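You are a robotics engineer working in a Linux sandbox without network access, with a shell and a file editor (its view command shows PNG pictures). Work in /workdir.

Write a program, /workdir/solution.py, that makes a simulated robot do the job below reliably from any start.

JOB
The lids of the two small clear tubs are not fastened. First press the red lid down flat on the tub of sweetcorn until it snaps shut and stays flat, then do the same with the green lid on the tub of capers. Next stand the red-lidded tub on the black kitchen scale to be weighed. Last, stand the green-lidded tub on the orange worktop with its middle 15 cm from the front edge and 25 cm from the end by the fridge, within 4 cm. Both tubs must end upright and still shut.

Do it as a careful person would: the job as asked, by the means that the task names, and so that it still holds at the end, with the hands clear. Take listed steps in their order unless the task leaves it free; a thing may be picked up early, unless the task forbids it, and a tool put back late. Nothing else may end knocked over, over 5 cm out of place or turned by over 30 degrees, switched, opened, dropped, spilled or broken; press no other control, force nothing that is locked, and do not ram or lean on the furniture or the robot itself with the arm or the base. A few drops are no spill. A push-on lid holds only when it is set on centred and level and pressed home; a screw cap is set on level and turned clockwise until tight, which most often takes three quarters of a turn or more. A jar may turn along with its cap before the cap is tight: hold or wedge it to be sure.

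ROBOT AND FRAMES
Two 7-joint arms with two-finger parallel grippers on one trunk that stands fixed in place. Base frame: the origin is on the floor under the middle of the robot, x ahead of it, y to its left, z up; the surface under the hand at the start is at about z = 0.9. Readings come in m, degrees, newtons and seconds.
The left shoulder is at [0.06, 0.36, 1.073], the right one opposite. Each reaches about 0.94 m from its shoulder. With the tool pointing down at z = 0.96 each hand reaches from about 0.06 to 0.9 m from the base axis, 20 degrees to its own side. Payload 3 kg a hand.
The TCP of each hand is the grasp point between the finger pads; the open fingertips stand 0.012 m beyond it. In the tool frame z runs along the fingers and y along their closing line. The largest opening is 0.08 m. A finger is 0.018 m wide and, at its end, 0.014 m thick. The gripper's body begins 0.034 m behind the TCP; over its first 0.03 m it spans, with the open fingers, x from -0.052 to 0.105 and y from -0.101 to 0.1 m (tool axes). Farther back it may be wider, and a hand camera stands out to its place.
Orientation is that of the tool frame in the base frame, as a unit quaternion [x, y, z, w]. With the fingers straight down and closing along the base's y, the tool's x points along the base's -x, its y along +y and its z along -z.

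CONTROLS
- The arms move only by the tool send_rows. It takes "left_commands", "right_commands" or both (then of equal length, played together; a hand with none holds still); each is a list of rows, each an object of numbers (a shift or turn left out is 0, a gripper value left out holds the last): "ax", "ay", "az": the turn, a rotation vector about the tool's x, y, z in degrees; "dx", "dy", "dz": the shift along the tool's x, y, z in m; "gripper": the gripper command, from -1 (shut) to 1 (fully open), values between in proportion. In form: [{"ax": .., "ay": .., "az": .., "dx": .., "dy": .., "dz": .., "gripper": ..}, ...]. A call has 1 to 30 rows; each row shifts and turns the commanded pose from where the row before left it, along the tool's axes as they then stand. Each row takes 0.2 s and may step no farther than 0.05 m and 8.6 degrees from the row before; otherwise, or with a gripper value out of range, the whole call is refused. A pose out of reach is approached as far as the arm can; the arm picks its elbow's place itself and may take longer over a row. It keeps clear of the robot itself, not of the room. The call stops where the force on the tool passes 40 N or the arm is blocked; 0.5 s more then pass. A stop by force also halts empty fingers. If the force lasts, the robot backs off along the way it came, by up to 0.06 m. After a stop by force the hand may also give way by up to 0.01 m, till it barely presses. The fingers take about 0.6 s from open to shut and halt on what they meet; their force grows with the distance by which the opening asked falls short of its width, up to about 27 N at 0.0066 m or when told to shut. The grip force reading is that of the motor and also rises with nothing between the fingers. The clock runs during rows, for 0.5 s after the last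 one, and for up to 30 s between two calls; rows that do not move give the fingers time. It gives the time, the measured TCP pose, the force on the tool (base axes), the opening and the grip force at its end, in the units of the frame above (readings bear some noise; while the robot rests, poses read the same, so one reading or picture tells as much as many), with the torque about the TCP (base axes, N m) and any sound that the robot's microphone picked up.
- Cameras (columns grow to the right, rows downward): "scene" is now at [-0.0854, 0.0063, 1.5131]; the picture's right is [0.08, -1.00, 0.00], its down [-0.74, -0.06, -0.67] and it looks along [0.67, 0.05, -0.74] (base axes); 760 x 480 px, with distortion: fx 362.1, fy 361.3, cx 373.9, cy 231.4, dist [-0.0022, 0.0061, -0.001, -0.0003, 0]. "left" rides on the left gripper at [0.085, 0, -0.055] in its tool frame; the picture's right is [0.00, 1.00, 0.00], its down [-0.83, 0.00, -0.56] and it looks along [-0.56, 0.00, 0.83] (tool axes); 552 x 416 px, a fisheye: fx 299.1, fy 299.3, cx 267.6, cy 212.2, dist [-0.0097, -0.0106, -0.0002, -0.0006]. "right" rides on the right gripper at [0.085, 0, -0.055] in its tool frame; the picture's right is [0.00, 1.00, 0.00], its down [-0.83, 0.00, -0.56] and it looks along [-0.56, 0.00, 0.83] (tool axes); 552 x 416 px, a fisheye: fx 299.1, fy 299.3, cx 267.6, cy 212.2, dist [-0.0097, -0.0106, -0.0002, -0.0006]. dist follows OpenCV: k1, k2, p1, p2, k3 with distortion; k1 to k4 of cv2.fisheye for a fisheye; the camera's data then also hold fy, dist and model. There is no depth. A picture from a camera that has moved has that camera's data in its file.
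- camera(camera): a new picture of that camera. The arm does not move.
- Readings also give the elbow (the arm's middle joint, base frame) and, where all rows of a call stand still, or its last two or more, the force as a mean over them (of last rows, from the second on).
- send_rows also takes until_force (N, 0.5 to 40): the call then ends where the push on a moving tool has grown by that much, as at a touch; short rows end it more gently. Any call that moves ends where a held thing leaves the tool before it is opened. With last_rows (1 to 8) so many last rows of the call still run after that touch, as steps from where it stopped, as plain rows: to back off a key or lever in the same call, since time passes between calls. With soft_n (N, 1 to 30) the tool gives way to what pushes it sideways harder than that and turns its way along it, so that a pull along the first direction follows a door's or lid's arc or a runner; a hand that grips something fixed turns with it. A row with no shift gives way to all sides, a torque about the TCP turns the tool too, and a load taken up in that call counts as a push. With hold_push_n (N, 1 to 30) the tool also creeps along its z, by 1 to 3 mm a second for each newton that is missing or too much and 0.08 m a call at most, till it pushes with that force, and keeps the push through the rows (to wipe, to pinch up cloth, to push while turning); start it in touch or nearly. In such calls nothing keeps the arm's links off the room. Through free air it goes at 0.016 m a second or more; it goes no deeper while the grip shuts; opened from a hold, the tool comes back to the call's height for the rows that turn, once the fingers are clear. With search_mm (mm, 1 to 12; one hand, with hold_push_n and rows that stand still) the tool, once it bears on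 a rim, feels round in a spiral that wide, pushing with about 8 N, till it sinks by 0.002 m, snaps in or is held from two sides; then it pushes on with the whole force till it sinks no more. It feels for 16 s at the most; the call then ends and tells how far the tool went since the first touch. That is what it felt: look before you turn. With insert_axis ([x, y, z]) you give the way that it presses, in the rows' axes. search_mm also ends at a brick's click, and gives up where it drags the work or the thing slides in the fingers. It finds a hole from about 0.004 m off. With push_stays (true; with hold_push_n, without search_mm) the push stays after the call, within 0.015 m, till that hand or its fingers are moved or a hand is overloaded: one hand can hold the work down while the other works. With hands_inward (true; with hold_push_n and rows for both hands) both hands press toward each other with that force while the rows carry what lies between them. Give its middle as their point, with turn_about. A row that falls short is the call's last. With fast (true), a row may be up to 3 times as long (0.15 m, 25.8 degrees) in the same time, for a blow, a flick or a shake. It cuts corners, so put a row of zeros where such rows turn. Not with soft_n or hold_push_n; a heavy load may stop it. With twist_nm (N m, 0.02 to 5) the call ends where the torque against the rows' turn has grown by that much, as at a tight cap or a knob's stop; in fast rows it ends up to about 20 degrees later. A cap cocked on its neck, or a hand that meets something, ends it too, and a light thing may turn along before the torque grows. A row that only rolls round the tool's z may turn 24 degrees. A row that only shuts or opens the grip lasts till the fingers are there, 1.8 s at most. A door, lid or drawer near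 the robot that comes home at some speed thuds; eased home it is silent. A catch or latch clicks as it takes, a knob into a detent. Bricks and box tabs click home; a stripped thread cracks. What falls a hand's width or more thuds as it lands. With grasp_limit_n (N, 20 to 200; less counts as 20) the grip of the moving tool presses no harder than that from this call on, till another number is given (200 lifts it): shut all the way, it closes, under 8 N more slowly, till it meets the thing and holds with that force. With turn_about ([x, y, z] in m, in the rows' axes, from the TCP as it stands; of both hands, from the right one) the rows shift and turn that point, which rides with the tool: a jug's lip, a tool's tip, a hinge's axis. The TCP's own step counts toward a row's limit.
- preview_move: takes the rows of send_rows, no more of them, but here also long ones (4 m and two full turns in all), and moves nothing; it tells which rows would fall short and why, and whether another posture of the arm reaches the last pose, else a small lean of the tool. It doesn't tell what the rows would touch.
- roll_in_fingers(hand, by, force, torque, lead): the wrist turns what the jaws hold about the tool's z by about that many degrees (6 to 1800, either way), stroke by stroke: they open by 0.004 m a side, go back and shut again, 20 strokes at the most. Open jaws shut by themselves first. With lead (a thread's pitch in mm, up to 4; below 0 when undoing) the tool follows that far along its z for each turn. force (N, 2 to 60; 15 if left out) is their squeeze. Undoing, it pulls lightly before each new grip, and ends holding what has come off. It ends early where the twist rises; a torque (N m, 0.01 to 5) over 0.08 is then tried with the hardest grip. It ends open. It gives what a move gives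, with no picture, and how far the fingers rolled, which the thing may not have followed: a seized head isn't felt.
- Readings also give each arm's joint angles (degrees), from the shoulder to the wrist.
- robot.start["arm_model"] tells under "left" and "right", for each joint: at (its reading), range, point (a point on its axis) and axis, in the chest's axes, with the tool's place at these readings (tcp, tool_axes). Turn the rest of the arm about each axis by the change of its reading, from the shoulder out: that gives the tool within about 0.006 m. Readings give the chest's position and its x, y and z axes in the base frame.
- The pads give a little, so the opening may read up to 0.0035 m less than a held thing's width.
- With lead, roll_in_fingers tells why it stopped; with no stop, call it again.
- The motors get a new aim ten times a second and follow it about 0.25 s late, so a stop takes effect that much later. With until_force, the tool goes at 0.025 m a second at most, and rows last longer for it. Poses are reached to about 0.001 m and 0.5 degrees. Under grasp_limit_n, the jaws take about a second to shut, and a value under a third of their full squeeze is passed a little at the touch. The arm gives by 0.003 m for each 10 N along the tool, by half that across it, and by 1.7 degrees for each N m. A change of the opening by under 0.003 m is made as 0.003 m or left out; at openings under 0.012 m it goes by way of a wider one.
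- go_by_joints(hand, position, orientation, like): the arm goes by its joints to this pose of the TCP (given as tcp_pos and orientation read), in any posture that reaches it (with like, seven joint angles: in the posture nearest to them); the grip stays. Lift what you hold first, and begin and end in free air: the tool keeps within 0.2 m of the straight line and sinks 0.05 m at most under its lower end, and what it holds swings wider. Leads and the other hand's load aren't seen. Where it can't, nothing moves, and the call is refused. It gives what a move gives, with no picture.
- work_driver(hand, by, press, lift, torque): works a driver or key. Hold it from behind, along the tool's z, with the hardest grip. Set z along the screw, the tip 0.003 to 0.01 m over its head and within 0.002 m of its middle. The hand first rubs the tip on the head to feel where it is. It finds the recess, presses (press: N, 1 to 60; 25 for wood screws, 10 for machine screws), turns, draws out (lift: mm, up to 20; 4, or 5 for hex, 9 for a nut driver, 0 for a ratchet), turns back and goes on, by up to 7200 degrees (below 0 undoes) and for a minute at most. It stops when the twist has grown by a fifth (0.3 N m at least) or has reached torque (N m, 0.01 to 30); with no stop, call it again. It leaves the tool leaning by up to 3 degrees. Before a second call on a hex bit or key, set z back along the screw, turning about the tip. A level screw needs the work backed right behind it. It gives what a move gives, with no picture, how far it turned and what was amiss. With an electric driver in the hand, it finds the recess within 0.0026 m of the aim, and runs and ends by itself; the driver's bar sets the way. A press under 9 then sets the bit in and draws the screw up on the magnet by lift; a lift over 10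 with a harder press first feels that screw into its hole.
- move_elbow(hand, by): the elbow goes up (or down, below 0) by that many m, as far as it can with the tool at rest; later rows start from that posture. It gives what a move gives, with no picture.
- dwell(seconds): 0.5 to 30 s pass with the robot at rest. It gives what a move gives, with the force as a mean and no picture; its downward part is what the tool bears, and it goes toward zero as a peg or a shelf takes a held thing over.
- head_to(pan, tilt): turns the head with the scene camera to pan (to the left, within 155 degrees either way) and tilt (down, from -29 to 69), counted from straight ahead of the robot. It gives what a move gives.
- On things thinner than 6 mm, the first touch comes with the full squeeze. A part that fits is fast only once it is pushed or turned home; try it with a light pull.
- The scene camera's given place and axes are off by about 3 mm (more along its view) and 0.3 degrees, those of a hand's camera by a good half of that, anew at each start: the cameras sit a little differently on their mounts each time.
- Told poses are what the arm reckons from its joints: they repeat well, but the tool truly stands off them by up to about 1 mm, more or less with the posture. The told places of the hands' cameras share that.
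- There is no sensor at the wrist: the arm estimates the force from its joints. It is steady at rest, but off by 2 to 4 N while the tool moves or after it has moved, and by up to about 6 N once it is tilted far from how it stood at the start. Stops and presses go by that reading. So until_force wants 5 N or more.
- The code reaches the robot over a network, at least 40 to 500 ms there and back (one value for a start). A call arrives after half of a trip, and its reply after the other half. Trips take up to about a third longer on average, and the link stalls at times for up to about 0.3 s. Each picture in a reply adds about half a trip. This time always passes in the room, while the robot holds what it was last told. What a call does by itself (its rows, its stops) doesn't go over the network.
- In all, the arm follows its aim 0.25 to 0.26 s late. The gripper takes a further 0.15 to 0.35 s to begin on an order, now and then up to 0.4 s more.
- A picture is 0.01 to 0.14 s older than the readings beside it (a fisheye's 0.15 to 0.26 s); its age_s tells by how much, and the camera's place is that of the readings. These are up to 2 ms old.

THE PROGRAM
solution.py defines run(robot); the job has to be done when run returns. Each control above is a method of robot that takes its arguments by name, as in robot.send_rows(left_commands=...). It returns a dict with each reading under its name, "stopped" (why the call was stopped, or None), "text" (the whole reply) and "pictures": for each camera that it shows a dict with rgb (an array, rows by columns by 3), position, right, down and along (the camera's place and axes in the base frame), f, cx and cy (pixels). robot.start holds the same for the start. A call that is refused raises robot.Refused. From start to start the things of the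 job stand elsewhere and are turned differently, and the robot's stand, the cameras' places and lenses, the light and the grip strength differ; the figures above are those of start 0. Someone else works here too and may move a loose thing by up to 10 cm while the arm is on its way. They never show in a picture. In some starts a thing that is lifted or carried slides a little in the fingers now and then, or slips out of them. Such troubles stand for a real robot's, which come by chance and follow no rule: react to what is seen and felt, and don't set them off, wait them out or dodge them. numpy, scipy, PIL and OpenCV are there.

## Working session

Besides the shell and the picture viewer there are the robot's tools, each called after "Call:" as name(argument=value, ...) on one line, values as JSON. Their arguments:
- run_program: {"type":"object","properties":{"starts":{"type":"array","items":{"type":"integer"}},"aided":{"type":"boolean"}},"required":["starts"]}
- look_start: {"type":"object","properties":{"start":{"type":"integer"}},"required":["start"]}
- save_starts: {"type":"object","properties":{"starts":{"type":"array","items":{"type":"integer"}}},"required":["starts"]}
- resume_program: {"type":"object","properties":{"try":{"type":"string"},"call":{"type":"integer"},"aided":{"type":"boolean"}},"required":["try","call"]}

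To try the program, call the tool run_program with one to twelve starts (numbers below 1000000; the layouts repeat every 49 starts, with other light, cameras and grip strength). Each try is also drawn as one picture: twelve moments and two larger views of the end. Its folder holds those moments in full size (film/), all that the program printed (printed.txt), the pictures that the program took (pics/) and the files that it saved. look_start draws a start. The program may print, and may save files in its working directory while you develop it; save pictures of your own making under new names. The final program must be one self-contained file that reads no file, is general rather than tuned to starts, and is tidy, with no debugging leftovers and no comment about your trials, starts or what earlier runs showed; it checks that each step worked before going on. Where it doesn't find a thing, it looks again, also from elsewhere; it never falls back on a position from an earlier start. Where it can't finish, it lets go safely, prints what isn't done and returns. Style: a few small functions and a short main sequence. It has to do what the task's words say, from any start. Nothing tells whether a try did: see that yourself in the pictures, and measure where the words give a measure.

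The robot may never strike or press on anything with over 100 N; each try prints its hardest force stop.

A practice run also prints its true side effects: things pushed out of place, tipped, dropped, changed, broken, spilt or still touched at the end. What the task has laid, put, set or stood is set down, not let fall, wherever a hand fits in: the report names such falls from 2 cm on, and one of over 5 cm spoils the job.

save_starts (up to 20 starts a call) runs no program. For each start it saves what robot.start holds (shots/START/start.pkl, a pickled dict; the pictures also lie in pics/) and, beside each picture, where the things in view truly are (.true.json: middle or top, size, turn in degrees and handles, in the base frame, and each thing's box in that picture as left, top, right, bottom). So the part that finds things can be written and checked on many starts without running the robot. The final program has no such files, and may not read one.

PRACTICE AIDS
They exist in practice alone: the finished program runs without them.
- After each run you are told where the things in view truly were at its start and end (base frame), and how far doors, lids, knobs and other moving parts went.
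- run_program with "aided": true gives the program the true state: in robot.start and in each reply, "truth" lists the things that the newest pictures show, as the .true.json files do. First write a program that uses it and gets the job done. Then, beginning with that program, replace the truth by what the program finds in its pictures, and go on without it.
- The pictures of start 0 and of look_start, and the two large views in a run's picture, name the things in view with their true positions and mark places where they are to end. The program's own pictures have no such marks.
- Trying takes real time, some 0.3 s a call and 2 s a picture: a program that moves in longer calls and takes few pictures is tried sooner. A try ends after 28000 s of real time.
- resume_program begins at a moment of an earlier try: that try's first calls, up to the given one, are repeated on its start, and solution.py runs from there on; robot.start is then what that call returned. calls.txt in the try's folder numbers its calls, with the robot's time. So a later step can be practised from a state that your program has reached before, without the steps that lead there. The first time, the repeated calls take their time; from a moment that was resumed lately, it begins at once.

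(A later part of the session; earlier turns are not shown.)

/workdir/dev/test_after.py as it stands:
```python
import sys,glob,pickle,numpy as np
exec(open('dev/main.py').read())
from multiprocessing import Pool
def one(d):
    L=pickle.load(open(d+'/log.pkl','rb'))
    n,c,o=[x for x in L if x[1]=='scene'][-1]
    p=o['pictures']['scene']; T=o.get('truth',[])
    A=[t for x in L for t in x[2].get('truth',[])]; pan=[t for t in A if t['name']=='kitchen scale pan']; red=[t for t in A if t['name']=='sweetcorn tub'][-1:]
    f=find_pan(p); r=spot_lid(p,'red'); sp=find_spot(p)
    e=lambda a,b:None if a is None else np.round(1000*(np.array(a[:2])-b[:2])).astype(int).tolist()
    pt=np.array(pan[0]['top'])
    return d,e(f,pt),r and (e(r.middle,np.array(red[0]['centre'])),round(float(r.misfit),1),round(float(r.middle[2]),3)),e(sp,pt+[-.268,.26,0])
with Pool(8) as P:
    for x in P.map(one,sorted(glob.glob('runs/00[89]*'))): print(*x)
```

```bash
cd /workdir && cat dev/main.py
```

```text
"""Shut the lids of two tubs, then stand one tub on the scale and one at a measured spot.

A loose lid lies cocked on its tub: a nudge at its low end seats it, and a press snaps it shut.
A shut lid is as wide as the open jaws, so the pads slide in under it from one end and grip the tub.
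Lengths are in m, angles in degrees, places in the base frame.
"""
from collections import namedtuple

import cv2
import numpy as np
from scipy.optimize import least_squares
from scipy.spatial.transform import Rotation
from scipy.stats import siegelslopes

WORKTOP = 0.9                        # height of the worktop
EDGE_THICKNESS = 0.024               # of the worktop's front edge
FROM_FRONT, FROM_END = 0.15, 0.25    # where the green-lidded tub is to stand
SCALE_LENGTH, SCALE_WIDTH = 0.22, 0.17
PAN = WORKTOP + 0.018                # height of the scale's pan
PAN_OFFSET = 0.018                   # from the scale's middle, away from its display
LID_LENGTH, LID_WIDTH = 0.115, 0.08
LID_HEIGHT = 0.046                   # of a lid's middle over the foot of its tub
PRESS_HEIGHT = 0.061                 # of the TCP over the tub's foot, the fingertips on a seated lid
GRIP_HEIGHT = 0.0235                 # of the TCP over the tub's foot, the pads under the lid
CARRY_LEVEL = PAN + 0.016            # of a carried tub's foot: low, but over the scale
FLAT_TILT = 6.0                      # a lid that seems to tilt less lies flat
NUDGE = 0.014                        # the stroke that seats a lid
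SHUT, OPEN = -1.0, 1.0
UP = np.array([0.0, 0.0, 1.0])

Lid = namedtuple("Lid", "middle yaw tilt downhill misfit")
Pose = namedtuple("Pose", "position yaw lean")
Grasp = namedtuple("Grasp", "yaw lean offset")


class Unfinished(Exception):
    """A step that cannot be done."""


def heading(yaw):
    return np.array([np.cos(np.radians(yaw)), np.sin(np.radians(yaw)), 0.0])


def bearing(vector):
    return np.degrees(np.arctan2(vector[1], vector[0]))


def wrap(angle):
    return (angle + 180) % 360 - 180


def apart(a, b):
    return np.hypot(a[0] - b[0], a[1] - b[1])


def at_height(point, z):
    return np.array([point[0], point[1], z])


def footing(point, height):
    """The place on the worktop or on the scale's pan that lies about this far under a point."""
    return at_height(point, min((WORKTOP, PAN), key=lambda level: abs(point[2] - height - level)))


# ---------------------------------------------------------------- seeing

def project(picture, points):
    """The pixels at which a picture shows these points."""
    axes = np.array([picture["right"], picture["down"], picture["along"]])
    x, y, z = np.moveaxis((points - picture["position"]) @ axes.T, -1, 0)
    k = picture["dist"]
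    if picture["model"] == "fisheye":
        radius = np.hypot(x, y) + 1e-9
        angle = np.minimum(np.arctan2(radius, z), 1.5)
        gain = angle * np.polyval([k[3], k[2], k[1], k[0], 1], angle ** 2) / radius
        u, v = x * gain, y * gain
    else:
        x, y = x / np.maximum(z, 0.01), y / np.maximum(z, 0.01)
        square = np.minimum(x * x + y * y, 3.0)
        gain = np.polyval([k[4], k[1], k[0], 1], square)
        u = x * gain + 2 * k[2] * x * y + k[3] * (square + 2 * x * x)
        v = y * gain + 2 * k[3] * x * y + k[2] * (square + 2 * y * y)
    return np.float32(picture["f"] * u + picture["cx"]), np.float32(picture["fy"] * v + picture["cy"])


def white_balanced(rgb):
    """The picture without its colour cast: its palest parts are taken to be grey."""
    unclipped = rgb[rgb.max(axis=2) < 250]
    paleness = unclipped.min(axis=1)
    white = np.median(unclipped[paleness >= np.percentile(paleness, 95)], axis=0) + 1
    return rgb * np.clip(white[1] / white, 0.75, 1.3)


def top_view(picture, middle, span, cells=700):
    """A picture redrawn on the level of a point, around it: its colours (r, g, b) and each cell's x, y."""
    ticks = np.linspace(-span / 2, span / 2, cells)
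    x, y = np.meshgrid(middle[0] + ticks, middle[1] + ticks)
    u, v = project(picture, np.dstack([x, y, np.full_like(x, middle[2])]))
    smooth = white_balanced(cv2.GaussianBlur(np.float32(picture["rgb"]), (0, 0), 0.7))
    return np.moveaxis(cv2.remap(smooth, u, v, cv2.INTER_LINEAR), 2, 0), np.dstack([x, y])


def blobs(mask, places, thinnest, least_area):
    """The patches of a mask, largest first: each as a mask with its holes filled, its outline and its area."""
    cell = places[0, 1, 0] - places[0, 0, 0]
    brush = cv2.getStructuringElement(cv2.MORPH_ELLIPSE, (2 * round(thinnest / cell / 2) + 1,) * 2)
    mask = cv2.morphologyEx(np.uint8(mask), cv2.MORPH_OPEN, brush)
    contours = cv2.findContours(mask, cv2.RETR_EXTERNAL, cv2.CHAIN_APPROX_NONE)[0]
    for contour in sorted(contours, key=cv2.contourArea, reverse=True):
        area = cv2.contourArea(contour) * cell ** 2
        if area >= least_area:
            filled = cv2.drawContours(np.zeros_like(mask), [contour], -1, 1, cv2.FILLED) > 0
            yield filled, places[contour[:, 0, 1], contour[:, 0, 0]], area


def rectangle(outline):
    """Middle, length, width and yaw of the smallest rectangle round an outline."""
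    middle, (a, b), angle = cv2.minAreaRect(np.float32(outline))
    return np.array(middle), max(a, b), min(a, b), angle if a >= b else angle + 90


def lid_shape():
    """Points that span a lid (skirt, top and end tabs) and the corners of its label, in the lid's frame."""
    angles = np.radians(np.arange(3.75, 360, 7.5))
    circle = np.c_[np.cos(angles), np.sin(angles)]
    half, corner = np.array([0.0567, 0.0395]), np.array([0.0335, 0.0259])
    rings = [np.c_[np.sign(circle) * (half - corner) + circle * (corner - inset), np.full(len(circle), z)]
             for inset, z in ((0, -0.0061), (0, 0.0058), (0.0027, 0.0085))]
    signs = np.array([[1, 1, 1], [1, -1, 1], [-1, 1, 1], [-1, -1, 1]])
    return np.vstack(rings + [signs * [0.0531, 0.0151, -0.0188]]), signs * [0.0296, 0.0097, 0.0062]


def fit_lid(eye, level, outlines):
    """The pose in which a lid, seen from the eye, casts these outlines of itself and its label on a level."""
    directions = np.array([heading(yaw)[:2] for yaw in range(0, 360, 5)]).T
    extents = [(outline @ directions).max(axis=0) for outline in outlines]
    shapes = lid_shape()
    middle, _, _, yaw = rectangle(outlines[1])
    trust_in_level = (np.linalg.norm(eye - [*middle, level]) / 0.15) ** 2

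    def turn(pose):
        return Rotation.from_euler("ZYX", pose[3:], degrees=True)

    def errors_mm(pose):
        errors = [[(pose[2] - level) * trust_in_level]]
        for shape, extent in zip(shapes, extents):
            rays = turn(pose).apply(shape) + pose[:3] - eye
            cast = eye[:2] + rays[:, :2] * (level - eye[2]) / rays[:, 2:]
            errors.append((cast @ directions).max(axis=0) - extent)
        return 1000 * np.concatenate(errors)

    fit = least_squares(errors_mm, [*middle, level, yaw, 0, 0], loss="soft_l1", f_scale=0.5,
                        x_scale=[0.001, 0.001, 0.003, 1, 3, 3], max_nfev=60)
    normal = turn(fit.x).apply(UP)
    return Lid(fit.x[:3], wrap(fit.x[3]), np.degrees(np.arccos(normal[2])), bearing(normal), np.abs(fit.fun).mean())


def find_lid(picture, colour, near, span):
    """The labelled lid of this colour around a point, or None."""
    rgb, places = top_view(picture, near, span)
    r, g, b = rgb
    if colour == "red":
        mask = (r - g > 0.25 * r + 2) & (g - b < 0.15 * (r - b))
    else:
        mask = (g - r > 0.12 * g + 2) & (g > b)
    if not mask.any():
        return None
    mask &= abs(r - g) > 0.5 * np.median(abs(r - g)[mask])  # the colour bleeds into dark surroundings
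    paleness = rgb.min(axis=0)
    lids = []
    for inside, outline, area in blobs(mask, places, 0.002, 0.004):
        dull, pale = np.percentile(paleness[inside], [40, 96])
        label = next(blobs(inside & ~mask & (paleness > (dull + pale) / 2), places, 0, 0.0004), None)
        if label and area < 0.016:
            lids.append(fit_lid(picture["position"], near[2], [outline, label[1]]))
    worst_misfit = 1.0 + 3.5 * np.linalg.norm(near - picture["position"])
    return min((lid for lid in lids if lid.misfit < worst_misfit), key=lambda lid: lid.misfit, default=None)


def spot_lid(picture, colour):
    """Roughly where the lid of this colour is, its tub on the worktop or on the scale, or None."""
    lids = [find_lid(picture, colour, np.array([0.65, 0.05, level + LID_HEIGHT]), 1.1) for level in (WORKTOP, PAN)]
    return min(filter(None, lids), key=lambda lid: lid.misfit, default=None)


def find_pan(picture):
    """The middle of the scale's pan, or None: the scale is a black rectangle with a greenish display at one end."""
    rgb, places = top_view(picture, [0.75, 0.0, PAN], 1.0)
    r, g, b = rgb
    orange = (r - b > 0.5 * r) & (g > b)
    if not orange.any():
        return None
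    black = (rgb.max(axis=0) < 0.55 * np.percentile(r[orange], 75)) & (r - b < 0.3 * r) & (g - r < 0.2 * g)
    for inside, outline, _ in blobs(black & (r > 0), places, 0.008, 0.01):
        middle, length, width, yaw = rectangle(outline)
        if abs(length - SCALE_LENGTH) > 0.04 or abs(width - SCALE_WIDTH) > 0.025:
            continue
        along = (places - middle) @ heading(yaw)[:2]
        across = (places - middle) @ heading(yaw + 90)[:2]
        display = (rgb.min(axis=0) > 2 * np.median(g[inside])) & (g > r) & (abs(across) < 0.04) & (abs(along) < 0.1)
        front = along[display].mean() if display.any() else -heading(yaw)[0]  # if hidden, it faces the robot
        return at_height(middle, PAN) - np.sign(front) * PAN_OFFSET * heading(yaw)
    return None


def find_spot(picture):
    """The spot measured from the worktop's front edge and its left end, by the fridge, or None."""
    (r, g, b), places = top_view(picture, [0.55, 0.3, WORKTOP], 1.0, cells=500)
    warm = (r - g > 0.2 * r + 1) & (r - b > 0.25 * r + 1)
    warm = cv2.morphologyEx(np.uint8(warm), cv2.MORPH_CLOSE, np.ones((5, 5), np.uint8))
    worktop = next(blobs(warm, places, 0.03, 0.12), None)
    if worktop is None:
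        return None
    inside = worktop[0]
    rows = np.flatnonzero(inside.any(axis=1))[::4]
    eye = picture["position"]
    front = places[rows, inside[rows].argmax(axis=1)]
    front = eye[:2] + (front - eye[:2]) * (1 + EDGE_THICKNESS / (eye[2] - WORKTOP))  # its underside is the outline
    slope, intercept = siegelslopes(front[:, 0], front[:, 1])
    inward = heading(-np.degrees(np.arctan(slope)))
    leftward = np.cross(UP, inward)
    depth = (places[inside] - [intercept, 0]) @ inward[:2]
    side = places[inside] @ leftward[:2]
    strips = [side[abs(depth - d) < 0.005] for d in np.arange(0.03, 0.35, 0.01)]
    ends = np.array([strip.max() for strip in strips if len(strip)])
    straight_front = np.mean(abs(front[:, 0] - intercept - slope * front[:, 1]) < 0.008) > 0.6
    if not straight_front or np.sum(abs(ends - np.median(ends)) < 0.008) < 16 or inside[-1].any():
        return None
    return (intercept * inward[0] + FROM_FRONT) * inward + (np.median(ends) - FROM_END) * leftward + WORKTOP * UP


# ---------------------------------------------------------------- moving

def tool_rotation(yaw, lean):
    """Fingers down, the hand's camera looking along the yaw; a lean tips the fingers that way."""
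    return Rotation.from_euler("ZY", [yaw, 180 - lean], degrees=True)


class Hand:
    """One arm with its gripper and camera."""

    def __init__(self, robot, name):
        self.robot, self.name = robot, name
        self.side = 1 if name == "left" else -1
        self.shoulder = np.array([0.06, 0.36 * self.side, 0.0])
        self.reading = robot.start
        self.heard_snap = False

    def pose(self):
        axes = Rotation.from_quat(self.reading[self.name + "_orientation"]).as_matrix()
        yaw = wrap(bearing(axes[:, 1]) - 90)
        lean = np.degrees(np.arctan2(axes[:, 2] @ heading(yaw), -axes[2, 2]))
        return Pose(np.array(self.reading[self.name + "_tcp_pos"]), yaw, lean)

    def gap(self):
        return self.reading[self.name + "_finger_gap"]

    def yaws(self, axis):
        """The two yaws along an axis, the easier one for this arm first."""
        return sorted((wrap(axis), wrap(axis + 180)), key=lambda yaw: abs(yaw + 15 * self.side))

    def rows(self, poses, step, turn):
        """Rows that lead the tool straight from each of these poses to the next."""
        here = self.pose()
        position, rotation = here.position, Rotation.from_quat(self.reading[self.name + "_orientation"])
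        rows = []
        for start, end in zip([here] + poses, poses):
            count = 1 + int(max(np.linalg.norm(end.position - start.position) / step,
                                np.hypot(end.yaw - start.yaw, end.lean - start.lean) / turn))
            for share in np.arange(1, count + 1) / count:
                aim = Pose(*(a + share * (b - a) for a, b in zip(start, end)))
                shift = rotation.inv().apply(aim.position - position)
                twist = (rotation.inv() * tool_rotation(aim.yaw, aim.lean)).as_rotvec(degrees=True)
                rows.append(dict(zip(("dx", "dy", "dz", "ax", "ay", "az"), map(float, [*shift, *twist]))))
                position, rotation = aim.position, tool_rotation(aim.yaw, aim.lean)
        return rows

    def send(self, rows, **options):
        """Plays the rows; true if they all ran."""
        for first in range(0, len(rows), 30):
            self.reading = self.robot.send_rows(**{self.name + "_commands": rows[first:first + 30]}, **options)
            self.heard_snap |= any(line.startswith("heard") and "snap" in line
                                   for line in self.reading["text"].splitlines())
            if self.reading["stopped"]:
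                return False
        return True

    def move(self, *poses, step=0.035, turn=7.0, grip=None, **options):
        """Goes through the poses; true if it got to the last one."""
        rows = self.rows(list(poses), step, turn)
        if grip is not None:
            rows[0]["gripper"] = grip
        ran = self.send(rows, **options)
        return ran and np.linalg.norm(self.pose().position - poses[-1].position) < 0.006

    def grip(self, value, **options):
        self.send([{"gripper": value}], **options)

    def push(self, force):
        """Pushes steadily along the fingers."""
        self.send([{}] * 8, hold_push_n=force)

    def can_reach(self, *poses):
        rows = self.rows(list(poses), step=1.0, turn=60.0)
        return "every row is in reach" in self.robot.preview_move(**{self.name + "_commands": rows})["text"]

    def rise(self, z=WORKTOP + 0.12):
        """Straight up, clear of the tubs."""
        pose = self.pose()
        if pose.position[2] < z - 0.005:
            self.move(pose._replace(position=at_height(pose.position, z)))

    def hover(self, point, yaw):
        """Holds the open hand over a point, or as near to it as the arm reaches."""
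        outward = at_height(point, 0) - self.shoulder
        excess = np.linalg.norm(outward) - 0.75
        if excess > 0.03:
            yaw = bearing(outward)
        self.rise()
        self.move(Pose(point + 0.12 * UP - max(excess, 0) * heading(bearing(outward)), yaw, 0), grip=OPEN)

    def park(self, y=0.4):
        """Takes the hand out of the other one's way and out of the scene camera's view."""
        place = np.array([0.45, y * self.side, WORKTOP + 0.3])
        if np.linalg.norm(self.pose().position - place) > 0.01:
            self.rise()
            self.move(Pose(place, 0, 0), grip=OPEN)


# ---------------------------------------------------------------- looking

def take_picture(robot, camera):
    return robot.camera(camera=camera)["pictures"][camera]


def survey(robot, hands, *names):
    """Where the named things are, by the scene camera, which looks again in other ways until it has seen all."""
    finders = {"red lid": lambda picture: spot_lid(picture, "red"), "scale": find_pan,
               "green lid": lambda picture: spot_lid(picture, "green"), "measured spot": find_spot}
    found = dict.fromkeys(names)
    for pan, tilt, y in ((12, 42, 0.4), (-5, 38, 0.5), (28, 48, 0.25), (5, 50, 0.45)):
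        for hand in hands:
            hand.park(y)
        robot.head_to(pan=pan, tilt=tilt)
        robot.dwell(seconds=0.5)
        picture = take_picture(robot, "scene")
        found = {name: finders[name](picture) if thing is None else thing for name, thing in found.items()}
        missing = [name for name in names if found[name] is None]
        if not missing:
            return found
    raise Unfinished(f"the {missing[0]} was not found")


def locate_lid(robot, hands, colour):
    return survey(robot, hands, f"{colour} lid")[f"{colour} lid"]


def inspect_lid(robot, hands, hand, colour, lid):
    """Exactly how a lid lies, seen from right over it, with the hand turned along it."""
    for _ in range(6):
        for other in hands:
            if other is not hand:
                other.park()
        hand.hover(lid.middle, hand.yaws(lid.yaw)[0])
        seen = find_lid(take_picture(robot, hand.name), colour, lid.middle, 0.4)
        if seen and apart(seen.middle, lid.middle) < 0.025:
            return seen
        lid = seen or locate_lid(robot, hands, colour)
    raise Unfinished(f"the {colour} lid could not be made out")


def nearer_hand(hands, lid):
    return min(hands, key=lambda hand: apart(hand.shoulder, lid.middle))


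# ---------------------------------------------------------------- shutting a lid

def nudge_lid(hand, lid, side, stroke):
    """Pushes a lid toward its middle with the shut fingertips, from the edge that lies on this side."""
    if 60 < abs(wrap(side - lid.yaw)) < 120:
        axis, contact = lid.yaw + 90, LID_WIDTH / 2 + 0.014
    else:
        axis, contact = lid.yaw, LID_LENGTH / 2 + 0.009
    edge = min((axis, axis + 180), key=lambda edge: abs(wrap(edge - side)))
    yaw = hand.yaws(lid.yaw)[0]
    touch = at_height(lid.middle, WORKTOP + 0.048) + contact * heading(edge)
    start = touch + 0.012 * heading(edge)
    end = touch - stroke * heading(edge + np.clip(wrap(side - edge), -15, 15))
    hand.move(Pose(start + 0.055 * UP, yaw, 0), grip=SHUT)
    if hand.move(Pose(start, yaw, 0), step=0.005, until_force=7):
        hand.move(Pose(touch, yaw, 0), Pose(end, yaw, 0), step=0.003, until_force=8)
        hand.move(Pose(start, yaw, 0))
    hand.rise()


def feel_lid(hand):
    """Whether the fingertips, pushing down, rest on a "seated" lid, on a "high" one, or on "none"."""
    excess = hand.pose().position[2] - WORKTOP - PRESS_HEIGHT
    return "seated" if abs(excess) < 0.005 else "high" if excess > 0 else "none"


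def touch_lid(hand, lid):
    """Rests the shut fingertips lightly on a lid's middle."""
    seat = at_height(lid.middle, WORKTOP + PRESS_HEIGHT)
    yaw = hand.yaws(lid.yaw)[0]
    hand.move(Pose(seat + 0.03 * UP, yaw, 0), grip=SHUT)
    if hand.move(Pose(seat + 0.004 * UP, yaw, 0), step=0.003, until_force=7):
        hand.push(8)


def press_lid(hand, lid):
    """Presses a seated lid home, harder if it has not snapped; tells how it felt."""
    touch_lid(hand, lid)
    if feel_lid(hand) == "seated":
        hand.push(16)
    if feel_lid(hand) == "seated" and not hand.heard_snap:
        hand.push(30)
    felt = feel_lid(hand)
    hand.rise()
    return felt


def shut_lid(robot, hands, colour):
    """Seats and presses a lid until it is heard to snap and is seen to stay flat."""
    lid = locate_lid(robot, hands, colour)
    hand = nearer_hand(hands, lid)
    hand.heard_snap = False
    side, stroke, felt = lid.downhill, NUDGE, None
    for _ in range(10):
        lid = inspect_lid(robot, hands, hand, colour, lid)
        if lid.tilt > FLAT_TILT:
            side, stroke, felt = lid.downhill, NUDGE, None
            nudge_lid(hand, lid, side, stroke)
        elif felt == "seated" and hand.heard_snap:
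            return
        elif felt == "high":  # it rides level on the rim: each long side is tried in turn
            side = lid.yaw + np.copysign(90, wrap(side - lid.yaw))
            nudge_lid(hand, lid, side, stroke)
            side, stroke, felt = side + 180, 2 * NUDGE, None
        else:
            felt = press_lid(hand, lid)
    raise Unfinished(f"the {colour} lid does not snap shut")


# ---------------------------------------------------------------- moving a tub

def holding_pose(foot, grasp, back=0.0, lift=0.0):
    """The tool's pose with its pads under the lid of a tub that stands on this point, or back from there."""
    height = GRIP_HEIGHT + 0.002 * grasp.lean / 15 + lift
    return Pose(foot + height * UP - (grasp.offset + back) * heading(grasp.yaw), grasp.yaw, grasp.lean)


def plan_put(hand, goal):
    """Where and in which grasp a hand sets a tub down: for a far goal it leans and holds the tub's near part."""
    distance = apart(hand.shoulder, goal)
    put = Grasp(yaw=bearing(goal - hand.shoulder), lean=np.clip((distance - 0.76) / 0.0035, 0, 15),
                offset=np.clip(distance - 0.83, 0, 0.02))
    return goal - np.clip(distance - 0.862, 0, 0.04) * heading(put.yaw), put


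def plan_take(hand, lid, put, obstacles):
    """The same grasp turned along the tub, from an end that has room and is in reach; or None."""
    foot = footing(lid.middle, LID_HEIGHT)
    beside = [obstacle for obstacle in obstacles if apart(obstacle, foot) > 0.08]
    for yaw in hand.yaws(lid.yaw):
        take = put._replace(yaw=yaw)
        room = all(apart(obstacle, foot - 0.1 * heading(yaw)) > 0.17 for obstacle in beside)
        if room and hand.can_reach(holding_pose(foot, take, 0.08, 0.08), holding_pose(foot, take, 0.08),
                                   holding_pose(foot, take)):
            return take
    return None


def holds_tub(hand):
    return 0.05 < hand.gap() < 0.07


def let_go(hand):
    """Opens, draws the pads out from under the lid, and rises."""
    hand.grip(OPEN)
    position, yaw, lean = hand.pose()
    foot, grasp = footing(position, GRIP_HEIGHT), Grasp(yaw, lean, 0)
    hand.move(holding_pose(foot, grasp), step=0.003, until_force=8)
    hand.move(holding_pose(foot, grasp, back=0.09), step=0.008)
    hand.rise()


def set_down(hand):
    """Lowers the held tub until it stands, and lets go."""
    pose = hand.pose()
    hand.move(pose._replace(position=at_height(pose.position, WORKTOP + 0.0175)), step=0.003, until_force=6)
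    let_go(hand)


def take_tub(hand, lid, take):
    """Comes down before the tub's end, slides in under its lid and grips; true if the tub is held."""
    foot, back = footing(lid.middle, LID_HEIGHT), 0.08 - take.offset
    hand.move(holding_pose(foot, take, back, lift=0.07), grip=OPEN)
    if not hand.move(holding_pose(foot, take, back), step=0.005, until_force=7):
        hand.rise()
        return False
    if hand.move(holding_pose(foot, take), step=0.005, until_force=8):
        hand.grip(SHUT, grasp_limit_n=20)
        if holds_tub(hand):
            return True
    let_go(hand)
    return False


def carry_tub(hand, goal, put):
    """Carries the held tub low and sets it down, or goes clear if it slips out; gives about where it is left."""
    over = holding_pose(at_height(goal, CARRY_LEVEL), put)
    pose = hand.pose()
    if hand.move(pose._replace(position=at_height(pose.position, over.position[2])), step=0.01) and holds_tub(hand):
        hand.move(over, step=0.02, turn=5)
    pose = hand.pose()
    if holds_tub(hand):
        set_down(hand)
    else:
        hand.grip(OPEN)
        hand.rise()
    return at_height(pose.position + put.offset * heading(pose.yaw), goal[2])


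def slide_tub(hand, lid, toward):
    """Slides a tub some way toward a point, with the fingertips on its lid."""
    touch_lid(hand, lid)
    if feel_lid(hand) != "none":
        pose = hand.pose()
        way = min(apart(toward, lid.middle), 0.07) * heading(bearing(toward - lid.middle))
        hand.move(pose._replace(position=pose.position + way), step=0.005, hold_push_n=8)
    hand.rise()


def stand_tub(robot, hands, colour, place, tolerance):
    """Moves a tub until it is seen at its place with its lid flat; one that cannot be taken is slid clear first."""
    hand, stuck = hands[0], False
    lid = locate_lid(robot, hands, colour)
    for _ in range(10):
        scene = survey(robot, hands, "scale", "measured spot", "green lid")
        goal, put = plan_put(hand, scene[place])
        lid = inspect_lid(robot, hands, hand, colour, lid)
        flat = lid.tilt < FLAT_TILT
        if flat and apart(lid.middle, goal) < tolerance:
            return
        take = plan_take(hand, lid, put, [scene["scale"], scene["green lid"].middle]) if flat and not stuck else None
        if take is None:
            helper, stuck = nearer_hand(hands, lid), False
            slide_tub(helper, inspect_lid(robot, hands, helper, colour, lid), scene["measured spot"])
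        elif take_tub(hand, lid, take):
            lid = lid._replace(middle=carry_tub(hand, goal, put) + LID_HEIGHT * UP, yaw=put.yaw)
        else:
            stuck = footing(lid.middle, LID_HEIGHT)[2] == WORKTOP
    raise Unfinished(f"the {colour}-lidded tub does not come to stand shut on the {place}")


def run(robot):
    hands = [Hand(robot, "left"), Hand(robot, "right")]
    steps = [("shutting the red lid", shut_lid, "red"),
             ("shutting the green lid", shut_lid, "green"),
             ("standing the red-lidded tub on the scale", stand_tub, "red", "scale", 0.04),
             ("standing the green-lidded tub on its spot", stand_tub, "green", "measured spot", 0.022),
             ("checking the tub on the scale", stand_tub, "red", "scale", 0.05)]
    try:
        while steps:
            _, action, *arguments = steps[0]
            action(robot, hands, *arguments)
            steps.pop(0)
        print("Done.")
    except (Unfinished, robot.Refused) as trouble:
        print(f"Stopped: {trouble}. Not done: {'; '.join(step[0] for step in steps)}.")
    for hand in hands:
        if holds_tub(hand):
            set_down(hand)
        hand.park()
```

```bash
cd /workdir && cat dev/build.sh dev/wrap.py dev/fuzz.py; tail -30 solution.py; ls runs | tail -20
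```

```text
#!/bin/bash
cd /workdir; cat dev/main.py dev/wrap.py > solution.py
[ -n "$1" ] && python - "$1" <<'P'
import sys; open('solution.py','a').write(open('dev/fuzz.py').read().replace('__PLAN__',sys.argv[1]))
P
true


# ======== development wrapper (logging only)
import pickle as _pickle, traceback as _tb
_run = run
_state = dict(n=0, truth=[], t=0.0, pics=[], depth=0)
def _note(*a): print(*a, file=open('notes.txt', 'a'))
def _mm(v): return [int(round(1000 * x)) for x in v]
def _truth():
    T = [t for t in _state['truth'] if t['name'] in ('lid', 'kitchen scale pan') or t['name'].endswith(' tub')]
    return ' | '.join(sorted(f"{t['name'][:3]} {_mm(t.get('centre', t.get('top')))} y{t['yaw']:.0f} t{t.get('tilt','')}" for t in T))
class _Spy:
    def __init__(s, r): s.r = r; s.start = r.start; s.Refused = r.Refused
    def __getattr__(s, name):
        f = getattr(s.r, name)
        def call(**k):
            out = f(**k); _state['n'] += 1
            _state['t'] = out.get('time', _state['t'])
            if 'truth' in out: _state['truth'] = out['truth']
            if name == 'camera':
                _state['pics'].append((_state['n'], k['camera'], out)); _pickle.dump(_state['pics'], open('log.pkl', 'wb'))
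            if name == 'send_rows':
                h = 'left' if 'left_commands' in k else 'right'
                ex = [l[:150].replace('the force on the tool changed by as much as was asked; the commanded pose now lies on the row\'s line, as far along as the tool got','touch') for l in [x.replace('the force on the tool changed by as much as was asked; the commanded pose now lies on the row\'s line, as far along as the tool got','touch') for x in out['text'].split('\n')] if not l.startswith(('time', 'left_', 'right_', 'chest', 'head pan', 'left joints', 'right joints'))]
                _note(f"    #{_state['n']} {_state['t']:.0f}s {h[0]} {np.round(np.array(out[h+'_tcp_pos'])*1000,1).tolist()} F{np.round(out[h+'_force']).astype(int).tolist()} gap{out[h+'_finger_gap']*1000:.0f} E{_mm(out[h+'_elbow'])}", ex or '', '::', _truth())
            if name == 'preview_move' and 'every row' not in out['text']: _note('    preview', out['text'][:200])
            return out
        return call
def _fmt(x):
    if isinstance(x, Lid): return f"Lid{_mm(x.middle)} y{x.yaw:.1f} t{x.tilt:.1f} d{x.downhill:.0f} m{x.misfit:.2f}"
    if isinstance(x, np.ndarray): return str(_mm(x))
    if isinstance(x, tuple): return '(' + ', '.join(map(_fmt, x)) + ')'
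    if isinstance(x, float): return f'{x:.3g}'
    return str(x)
def _trace(name):
    f = globals()[name]
    def g(*a, **k):
        out = f(*a, **k)
        _note(f"#{_state['n']} {_state['t']:.0f}s {name}", *[x for x in a if isinstance(x, str)], '->', _fmt(out), ('::' + _truth()) if name.startswith('find') else '')
        return out
    globals()[name] = g
for _n in list(globals()):
    if _n.startswith(('find_', 'nudge_', 'press_', 'plan_take', 'take_tub', 'carry_', 'slide_')) and callable(globals()[_n]): _trace(_n)
def run(robot):
    try: _run(_Spy(robot))
    except Exception: _note(_tb.format_exc()); raise

# ======== development only: injected troubles
import json as _json
_PLAN = _json.loads('''__PLAN__''')
_plain_run = run
def run(robot):
    key = int(round(1e4 * sum(abs(x) for x in robot.start["left_tcp_pos"] + robot.start["right_tcp_pos"]) + 1e3 * robot.start["pictures"]["scene"]["f"]))
    rng = np.random.default_rng(key + _PLAN["seed"])
    done = {}
    def once(tag):
        done[tag] = done.get(tag, 0) + 1
        return done[tag] == 1
    def shift(lo, hi):
        return rng.uniform(lo, hi) * heading(rng.uniform(0, 360))
    G = globals()
    def mislead(name, lo, hi):
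        f = G[name]
        def g(hand, lid, *a):
            if once((name, done.get("colour"))):
                d = shift(lo, hi)
                _note(f"#{_state['n']} {_state['t']:.0f}s INJECT {name} off by {_mm(d)} (lid yaw {lid.yaw:.0f})")
                lid = lid._replace(middle=lid.middle + d)
            return f(hand, lid, *a)
        G[name] = g
    f0 = G["inspect_lid"]
    def inspect(robot, hands, hand, colour, lid):
        done["colour"] = colour
        return f0(robot, hands, hand, colour, lid)
    G["inspect_lid"] = inspect
    for name in ("nudge_lid", "press_lid", "take_tub"):
        if name in _PLAN: mislead(name, *_PLAN[name])
    if "side" in _PLAN:
        f1 = G["nudge_lid"]
        def nudge(hand, lid, side, stroke):
            if once(("side", done.get("colour"))):
                d = rng.choice(_PLAN["side"]); _note(f"#{_state['n']} {_state['t']:.0f}s INJECT side {d}"); side = side + d
            return f1(hand, lid, side, stroke)
        G["nudge_lid"] = nudge
    if "stuck" in _PLAN:
        f2 = G["plan_take"]
        G["plan_take"] = lambda *a: None if once(("stuck", done.get("colour"))) else f2(*a)
    if "slip" in _PLAN:
        f3 = Hand.send
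        def send(self, rows, **o):
            if holds_tub(self) and len(rows) > 9 and not o and once(("slip", done.get("colour"))):
                k = int(rng.uniform(*_PLAN["slip"]) * len(rows))
                _note(f"#{_state['n']} {_state['t']:.0f}s INJECT slip at row {k}/{len(rows)}")
                f3(self, rows[:k] + [{"gripper": 1.0}, {}, {}, {"dz": -0.003}, {"dz": 0.003}])
                return False
            return f3(self, rows, **o)
        Hand.send = send
    if "goal" in _PLAN:
        f4 = G["carry_tub"]
        def carry(hand, goal, put):
            if once(("goal", done.get("colour"))) and done["colour"] == "red":
                d = shift(*_PLAN["goal"]); _note(f"#{_state['n']} {_state['t']:.0f}s INJECT goal off by {_mm(d)}"); goal = goal + d
            return f4(hand, goal, put)
        G["carry_tub"] = carry
    _plain_run(robot)
                d = rng.choice(_PLAN["side"]); _note(f"#{_state['n']} {_state['t']:.0f}s INJECT side {d}"); side = side + d
            return f1(hand, lid, side, stroke)
        G["nudge_lid"] = nudge
    if "stuck" in _PLAN:
        f2 = G["plan_take"]
        G["plan_take"] = lambda *a: None if once(("stuck", done.get("colour"))) else f2(*a)
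    if "slip" in _PLAN:
        f3 = Hand.send
        def send(self, rows, **o):
            if holds_tub(self) and len(rows) > 9 and not o and once(("slip", done.get("colour"))):
                k = int(rng.uniform(*_PLAN["slip"]) * len(rows))
                _note(f"#{_state['n']} {_state['t']:.0f}s INJECT slip at row {k}/{len(rows)}")
                f3(self, rows[:k] + [{"gripper": 1.0}, {}, {}, {"dz": -0.003}, {"dz": 0.003}])
                return False
            return f3(self, rows, **o)
        Hand.send = send
    if "goal" in _PLAN:
        f4 = G["carry_tub"]
        def carry(hand, goal, put):
            if once(("goal", done.get("colour"))) and done["colour"] == "red":
                d = shift(*_PLAN["goal"]); _note(f"#{_state['n']} {_state['t']:.0f}s INJECT goal off by {_mm(d)}"); goal = goal + d
            return f4(hand, goal, put)
        G["carry_tub"] = carry
    _plain_run(robot)

def run(robot):
    spy = _Spy(robot)
    hands = [Hand(spy, "left"), Hand(spy, "right")]
    stand_tub(spy, hands, "red", "scale", 0.04)
    print("ok")
009_start22
009_start23
009_start24
010_start15
011_start15
012_start15
013_start15
014_start15
015_start15
016_start25
016_start26
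016_start27
016_start28
016_start29
016_start64
017_start28
017_start50
017_start53
017_start56
017_start59
```

Call:
resume_program(try="017_start50", call=78, aided=true)

```text
start 50: the program ran to its end; ended at 187 s after 41 calls; force stops 0; side effects: none; picture: runs/018_start50/film.png
truly, at the start (base frame, m): sweetcorn tub middle [0.578, 0.14, 0.922], turned -19.0 degrees; capers tub middle [0.58, -0.07, 0.922], turned -90.0 degrees; kitchen scale pan top [0.818, 0.09, 0.918], turned -90.0 degrees; left end of the worktop top [0.81, 0.27, 0.9], turned -90.0 degrees; lid middle [0.577, -0.077, 0.952], turned -89.0 degrees; lid middle [0.583, 0.135, 0.952], turned -18.0 degrees; kitchen scale tare button middle [0.714, 0.035, 0.919], slid to -0.0 (shut 0.0, open 0.002); gherkin piece middle [0.734, -0.237, 0.931], turned 54.0 degrees; gherkin piece middle [0.722, -0.244, 0.927], turned 126.0 degrees; gherkin piece middle [0.747, -0.238, 0.93], turned 23.0 degrees; teaspoon middle [0.74, -0.045, 0.907], turned -2.0 degrees; gherkin piece middle [0.729, -0.259, 0.929], turned -108.0 degrees; gherkin piece middle [0.739, -0.25, 0.928], turned -69.0 degrees; gherkin piece middle [0.718, -0.271, 0.922], turned -56.0 degrees; chilli sauce dish middle [0.792, -0.256, 0.957], turned -90.0 degrees; gherkin bowl middle [0.735, -0.257, 0.92], turned -90.0 degrees
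truly, at the end (base frame, m): sweetcorn tub middle [0.815, 0.092, 0.94], turned -19.0 degrees; capers tub middle [0.579, -0.064, 0.922], turned -91.0 degrees; kitchen scale pan top [0.818, 0.09, 0.918], turned -90.0 degrees; left end of the worktop top [0.81, 0.27, 0.9], turned -90.0 degrees; lid middle [0.815, 0.092, 0.961], turned -19.0 degrees; kitchen scale middle [0.8, 0.09, 0.909], turned -90.0 degrees; kitchen scale tare button middle [0.714, 0.035, 0.919], slid to -0.0 (shut 0.0, open 0.002); teaspoon middle [0.74, -0.045, 0.907], turned -2.0 degrees; slice of bread middle [0.759, 0.309, 0.913]; side plate middle [0.76, 0.31, 0.91], turned -90.0 degrees; lid middle [0.579, -0.064, 0.943], turned -91.0 degrees; celery bowl middle [0.796, -0.207, 0.923], turned -90.0 degrees; toaster browning dial middle [0.837, 0.45, 0.938], turned to 100.0 degrees (shut 0.0, open 250.0); gherkin piece middle [0.747, -0.238, 0.93], turned 23.0 degrees; gherkin piece middle [0.734, -0.237, 0.931], turned 54.0 degrees; dial middle [1.125, 0.15, 0.948], turned to 0.0 degrees (shut 0.0, open 355.0)
truly, parts that move: kitchen scale tare button slides from 0 (shut) to 2 (open) mm: -0 at the start, -0 to -0 on the way, -0 at the end; top left unit drawer slides from 0 (shut) to 475 (open) mm: 0 at the start, 0 to 0 on the way, 0 at the end; second left unit drawer slides from 0 (shut) to 475 (open) mm: 0 at the start, 0 to 0 on the way, 0 at the end; toaster browning dial turns from 0 (shut) to 250 (open) degrees: 100 at the start, 100 to 100 on the way, 100 at the end; toaster cancel button slides from 0 (shut) to 2 (open) mm: -0 at the start, -0 to -0 on the way, -0 at the end; dial turns from 0 (shut) to 355 (open) degrees: 0 at the start, 0 to 0 on the way, 0 at the end
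ok
```

```bash
cd /workdir && cat dev/test_scene.py | head -40; time python dev/test_scene.py 2>&1 | tail -8; time python dev/test_after.py 2>&1 | tail -8
```

```text
import sys,pickle,json,os,time; sys.path.insert(0,'dev')
from main import *
for s in sorted(int(x) for x in os.listdir('shots')):
    d=pickle.load(open(f'shots/{s}/start.pkl','rb')); p=d['pictures']['scene']
    T={t['name']:t for t in json.load(open(f'shots/{s}/pics/000_scene.true.json'))['things']}
    o=np.array(T['kitchen scale pan']['top'])-[0.768,0.04,0.918]
    t0=time.time()
    f=lambda a,b: None if a is None else np.round((a-b)*1000).astype(int)[:2].tolist()
    out=[s,'pan',f(find_pan(p),o+[0.768,0.04,0.918]),'spot',f(find_spot(p),o+[0.5,0.3,0.9])]
    for c,n in (('red','sweetcorn tub'),('green','capers tub')):
        l=spot_lid(p,c)
        t=T[n]; tc=np.array(t['centre'])+0.007*heading(t['yaw'])-0.003*heading(t['yaw']+90)
        out+=[c,l and (f(l.middle,tc),round(wrap(2*(l.yaw-t['yaw']))/2),round(l.tilt),round(float(l.misfit),1),round(float(l.middle[2]),3))]
    print(*out,round(time.time()-t0,1))
22 pan [-4, -2] spot [0, 0] red ([6, 1], -2, 10, 0.7, 0.946) green ([4, -5], -6, 15, 1.2, 0.946) 0.6
23 pan [-14, -1] spot [-3, -6] red ([0, 1], 4, 14, 0.8, 0.946) green ([-1, -1], -2, 9, 1.2, 0.946) 0.6
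24 pan [3, 1] spot [7, -1] red ([17, 3], -1, 13, 1.6, 0.946) green ([15, 0], 0, 10, 1.6, 0.946) 0.6
25 pan [-7, 1] spot [1, -5] red ([7, 0], 2, 19, 1.1, 0.946) green ([7, -1], 6, 12, 1.6, 0.946) 0.6
26 pan [-1, 4] spot [5, 0] red ([9, 6], 2, 13, 0.9, 0.946) green ([10, 4], 0, 11, 1.4, 0.946) 0.6
27 pan [-2, 7] spot [5, 6] red ([9, 9], -1, 15, 1.0, 0.946) green ([10, 6], 4, 14, 1.0, 0.946) 0.6
28 pan [-3, 2] spot [2, -6] red ([10, 2], 4, 14, 1.7, 0.946) green ([9, 1], -2, 10, 1.2, 0.946) 0.6
29 pan [-12, 1] spot [-3, -4] red ([3, 1], 0, 16, 1.1, 0.946) green ([1, -1], -5, 16, 1.1, 0.946) 0.6
runs/009_start17 [-2, 1] ([2, 2], 1.6, 0.964) [3, 3]
runs/009_start18 [-11, -5] ([-7, -6], 1.5, 0.964) [-1, -11]
runs/009_start19 [-6, -4] ([-4, -4], 1.3, 0.964) [1, -7]
runs/009_start20 [-2, -3] ([0, -4], 1.5, 0.964) [6, -6]
runs/009_start21 [6, 6] ([9, 6], 1.7, 0.964) [9, 8]
runs/009_start22 [-4, -1] ([0, -1], 1.4, 0.964) [1, -1]
runs/009_start23 [-14, -1] ([-12, -1], 1.3, 0.964) [-2, -5]
runs/009_start24 [3, 2] ([4, 2], 1.5, 0.964) [7, -1]
real	0m18.515s
user	0m17.205s
sys	0m1.880s

real	0m5.935s
user	0m9.768s
sys	0m1.542s
```

```bash
cd /workdir && python dev/test_scene.py 2>&1 | grep -c None; python dev/test_after.py 2>&1 | grep -c None; dev/build.sh '{"seed":2,"nudge_lid":[0.03,0.1],"take_tub":[0.03,0.1]}'; python -c "import ast;ast.parse(open('solution.py').read())"; cat dev/summ.py
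```

```text
0
0
import sys,glob,re,os
runs=sorted(glob.glob('runs/*'))[-int(sys.argv[1]):]
for d in runs:
    if not os.path.exists(d+'/notes.txt'): print(d,'no notes'); continue
    L=open(d+'/notes.txt').read().split('\n')
    seq=[]
    for l in L:
        m=re.match(r'#(\d+) (\d+)s (\w+) (.*)',l)
        if m and not m[3].startswith('find'): seq.append(m[3][0].upper() if 'False' not in m[4] and not (m[3].startswith('plan') and 'None' in m[4]) else '!'+m[3][0])
        elif m and '-> None' in l: seq.append('?'+m[3][5]+m[1])
        if 'stopped' in l and 'touch' not in l: seq.append('<stop %s>'%l.split()[0])
        h=re.search(r'heard: ([^\']*)',l)
        if h and h[1]!='snap': seq.append('<%s %s>'%(h[1],l.split()[0]))
    print(d,' '.join(seq),'|',open(d+'/printed.txt').read().strip()[-150:])
```

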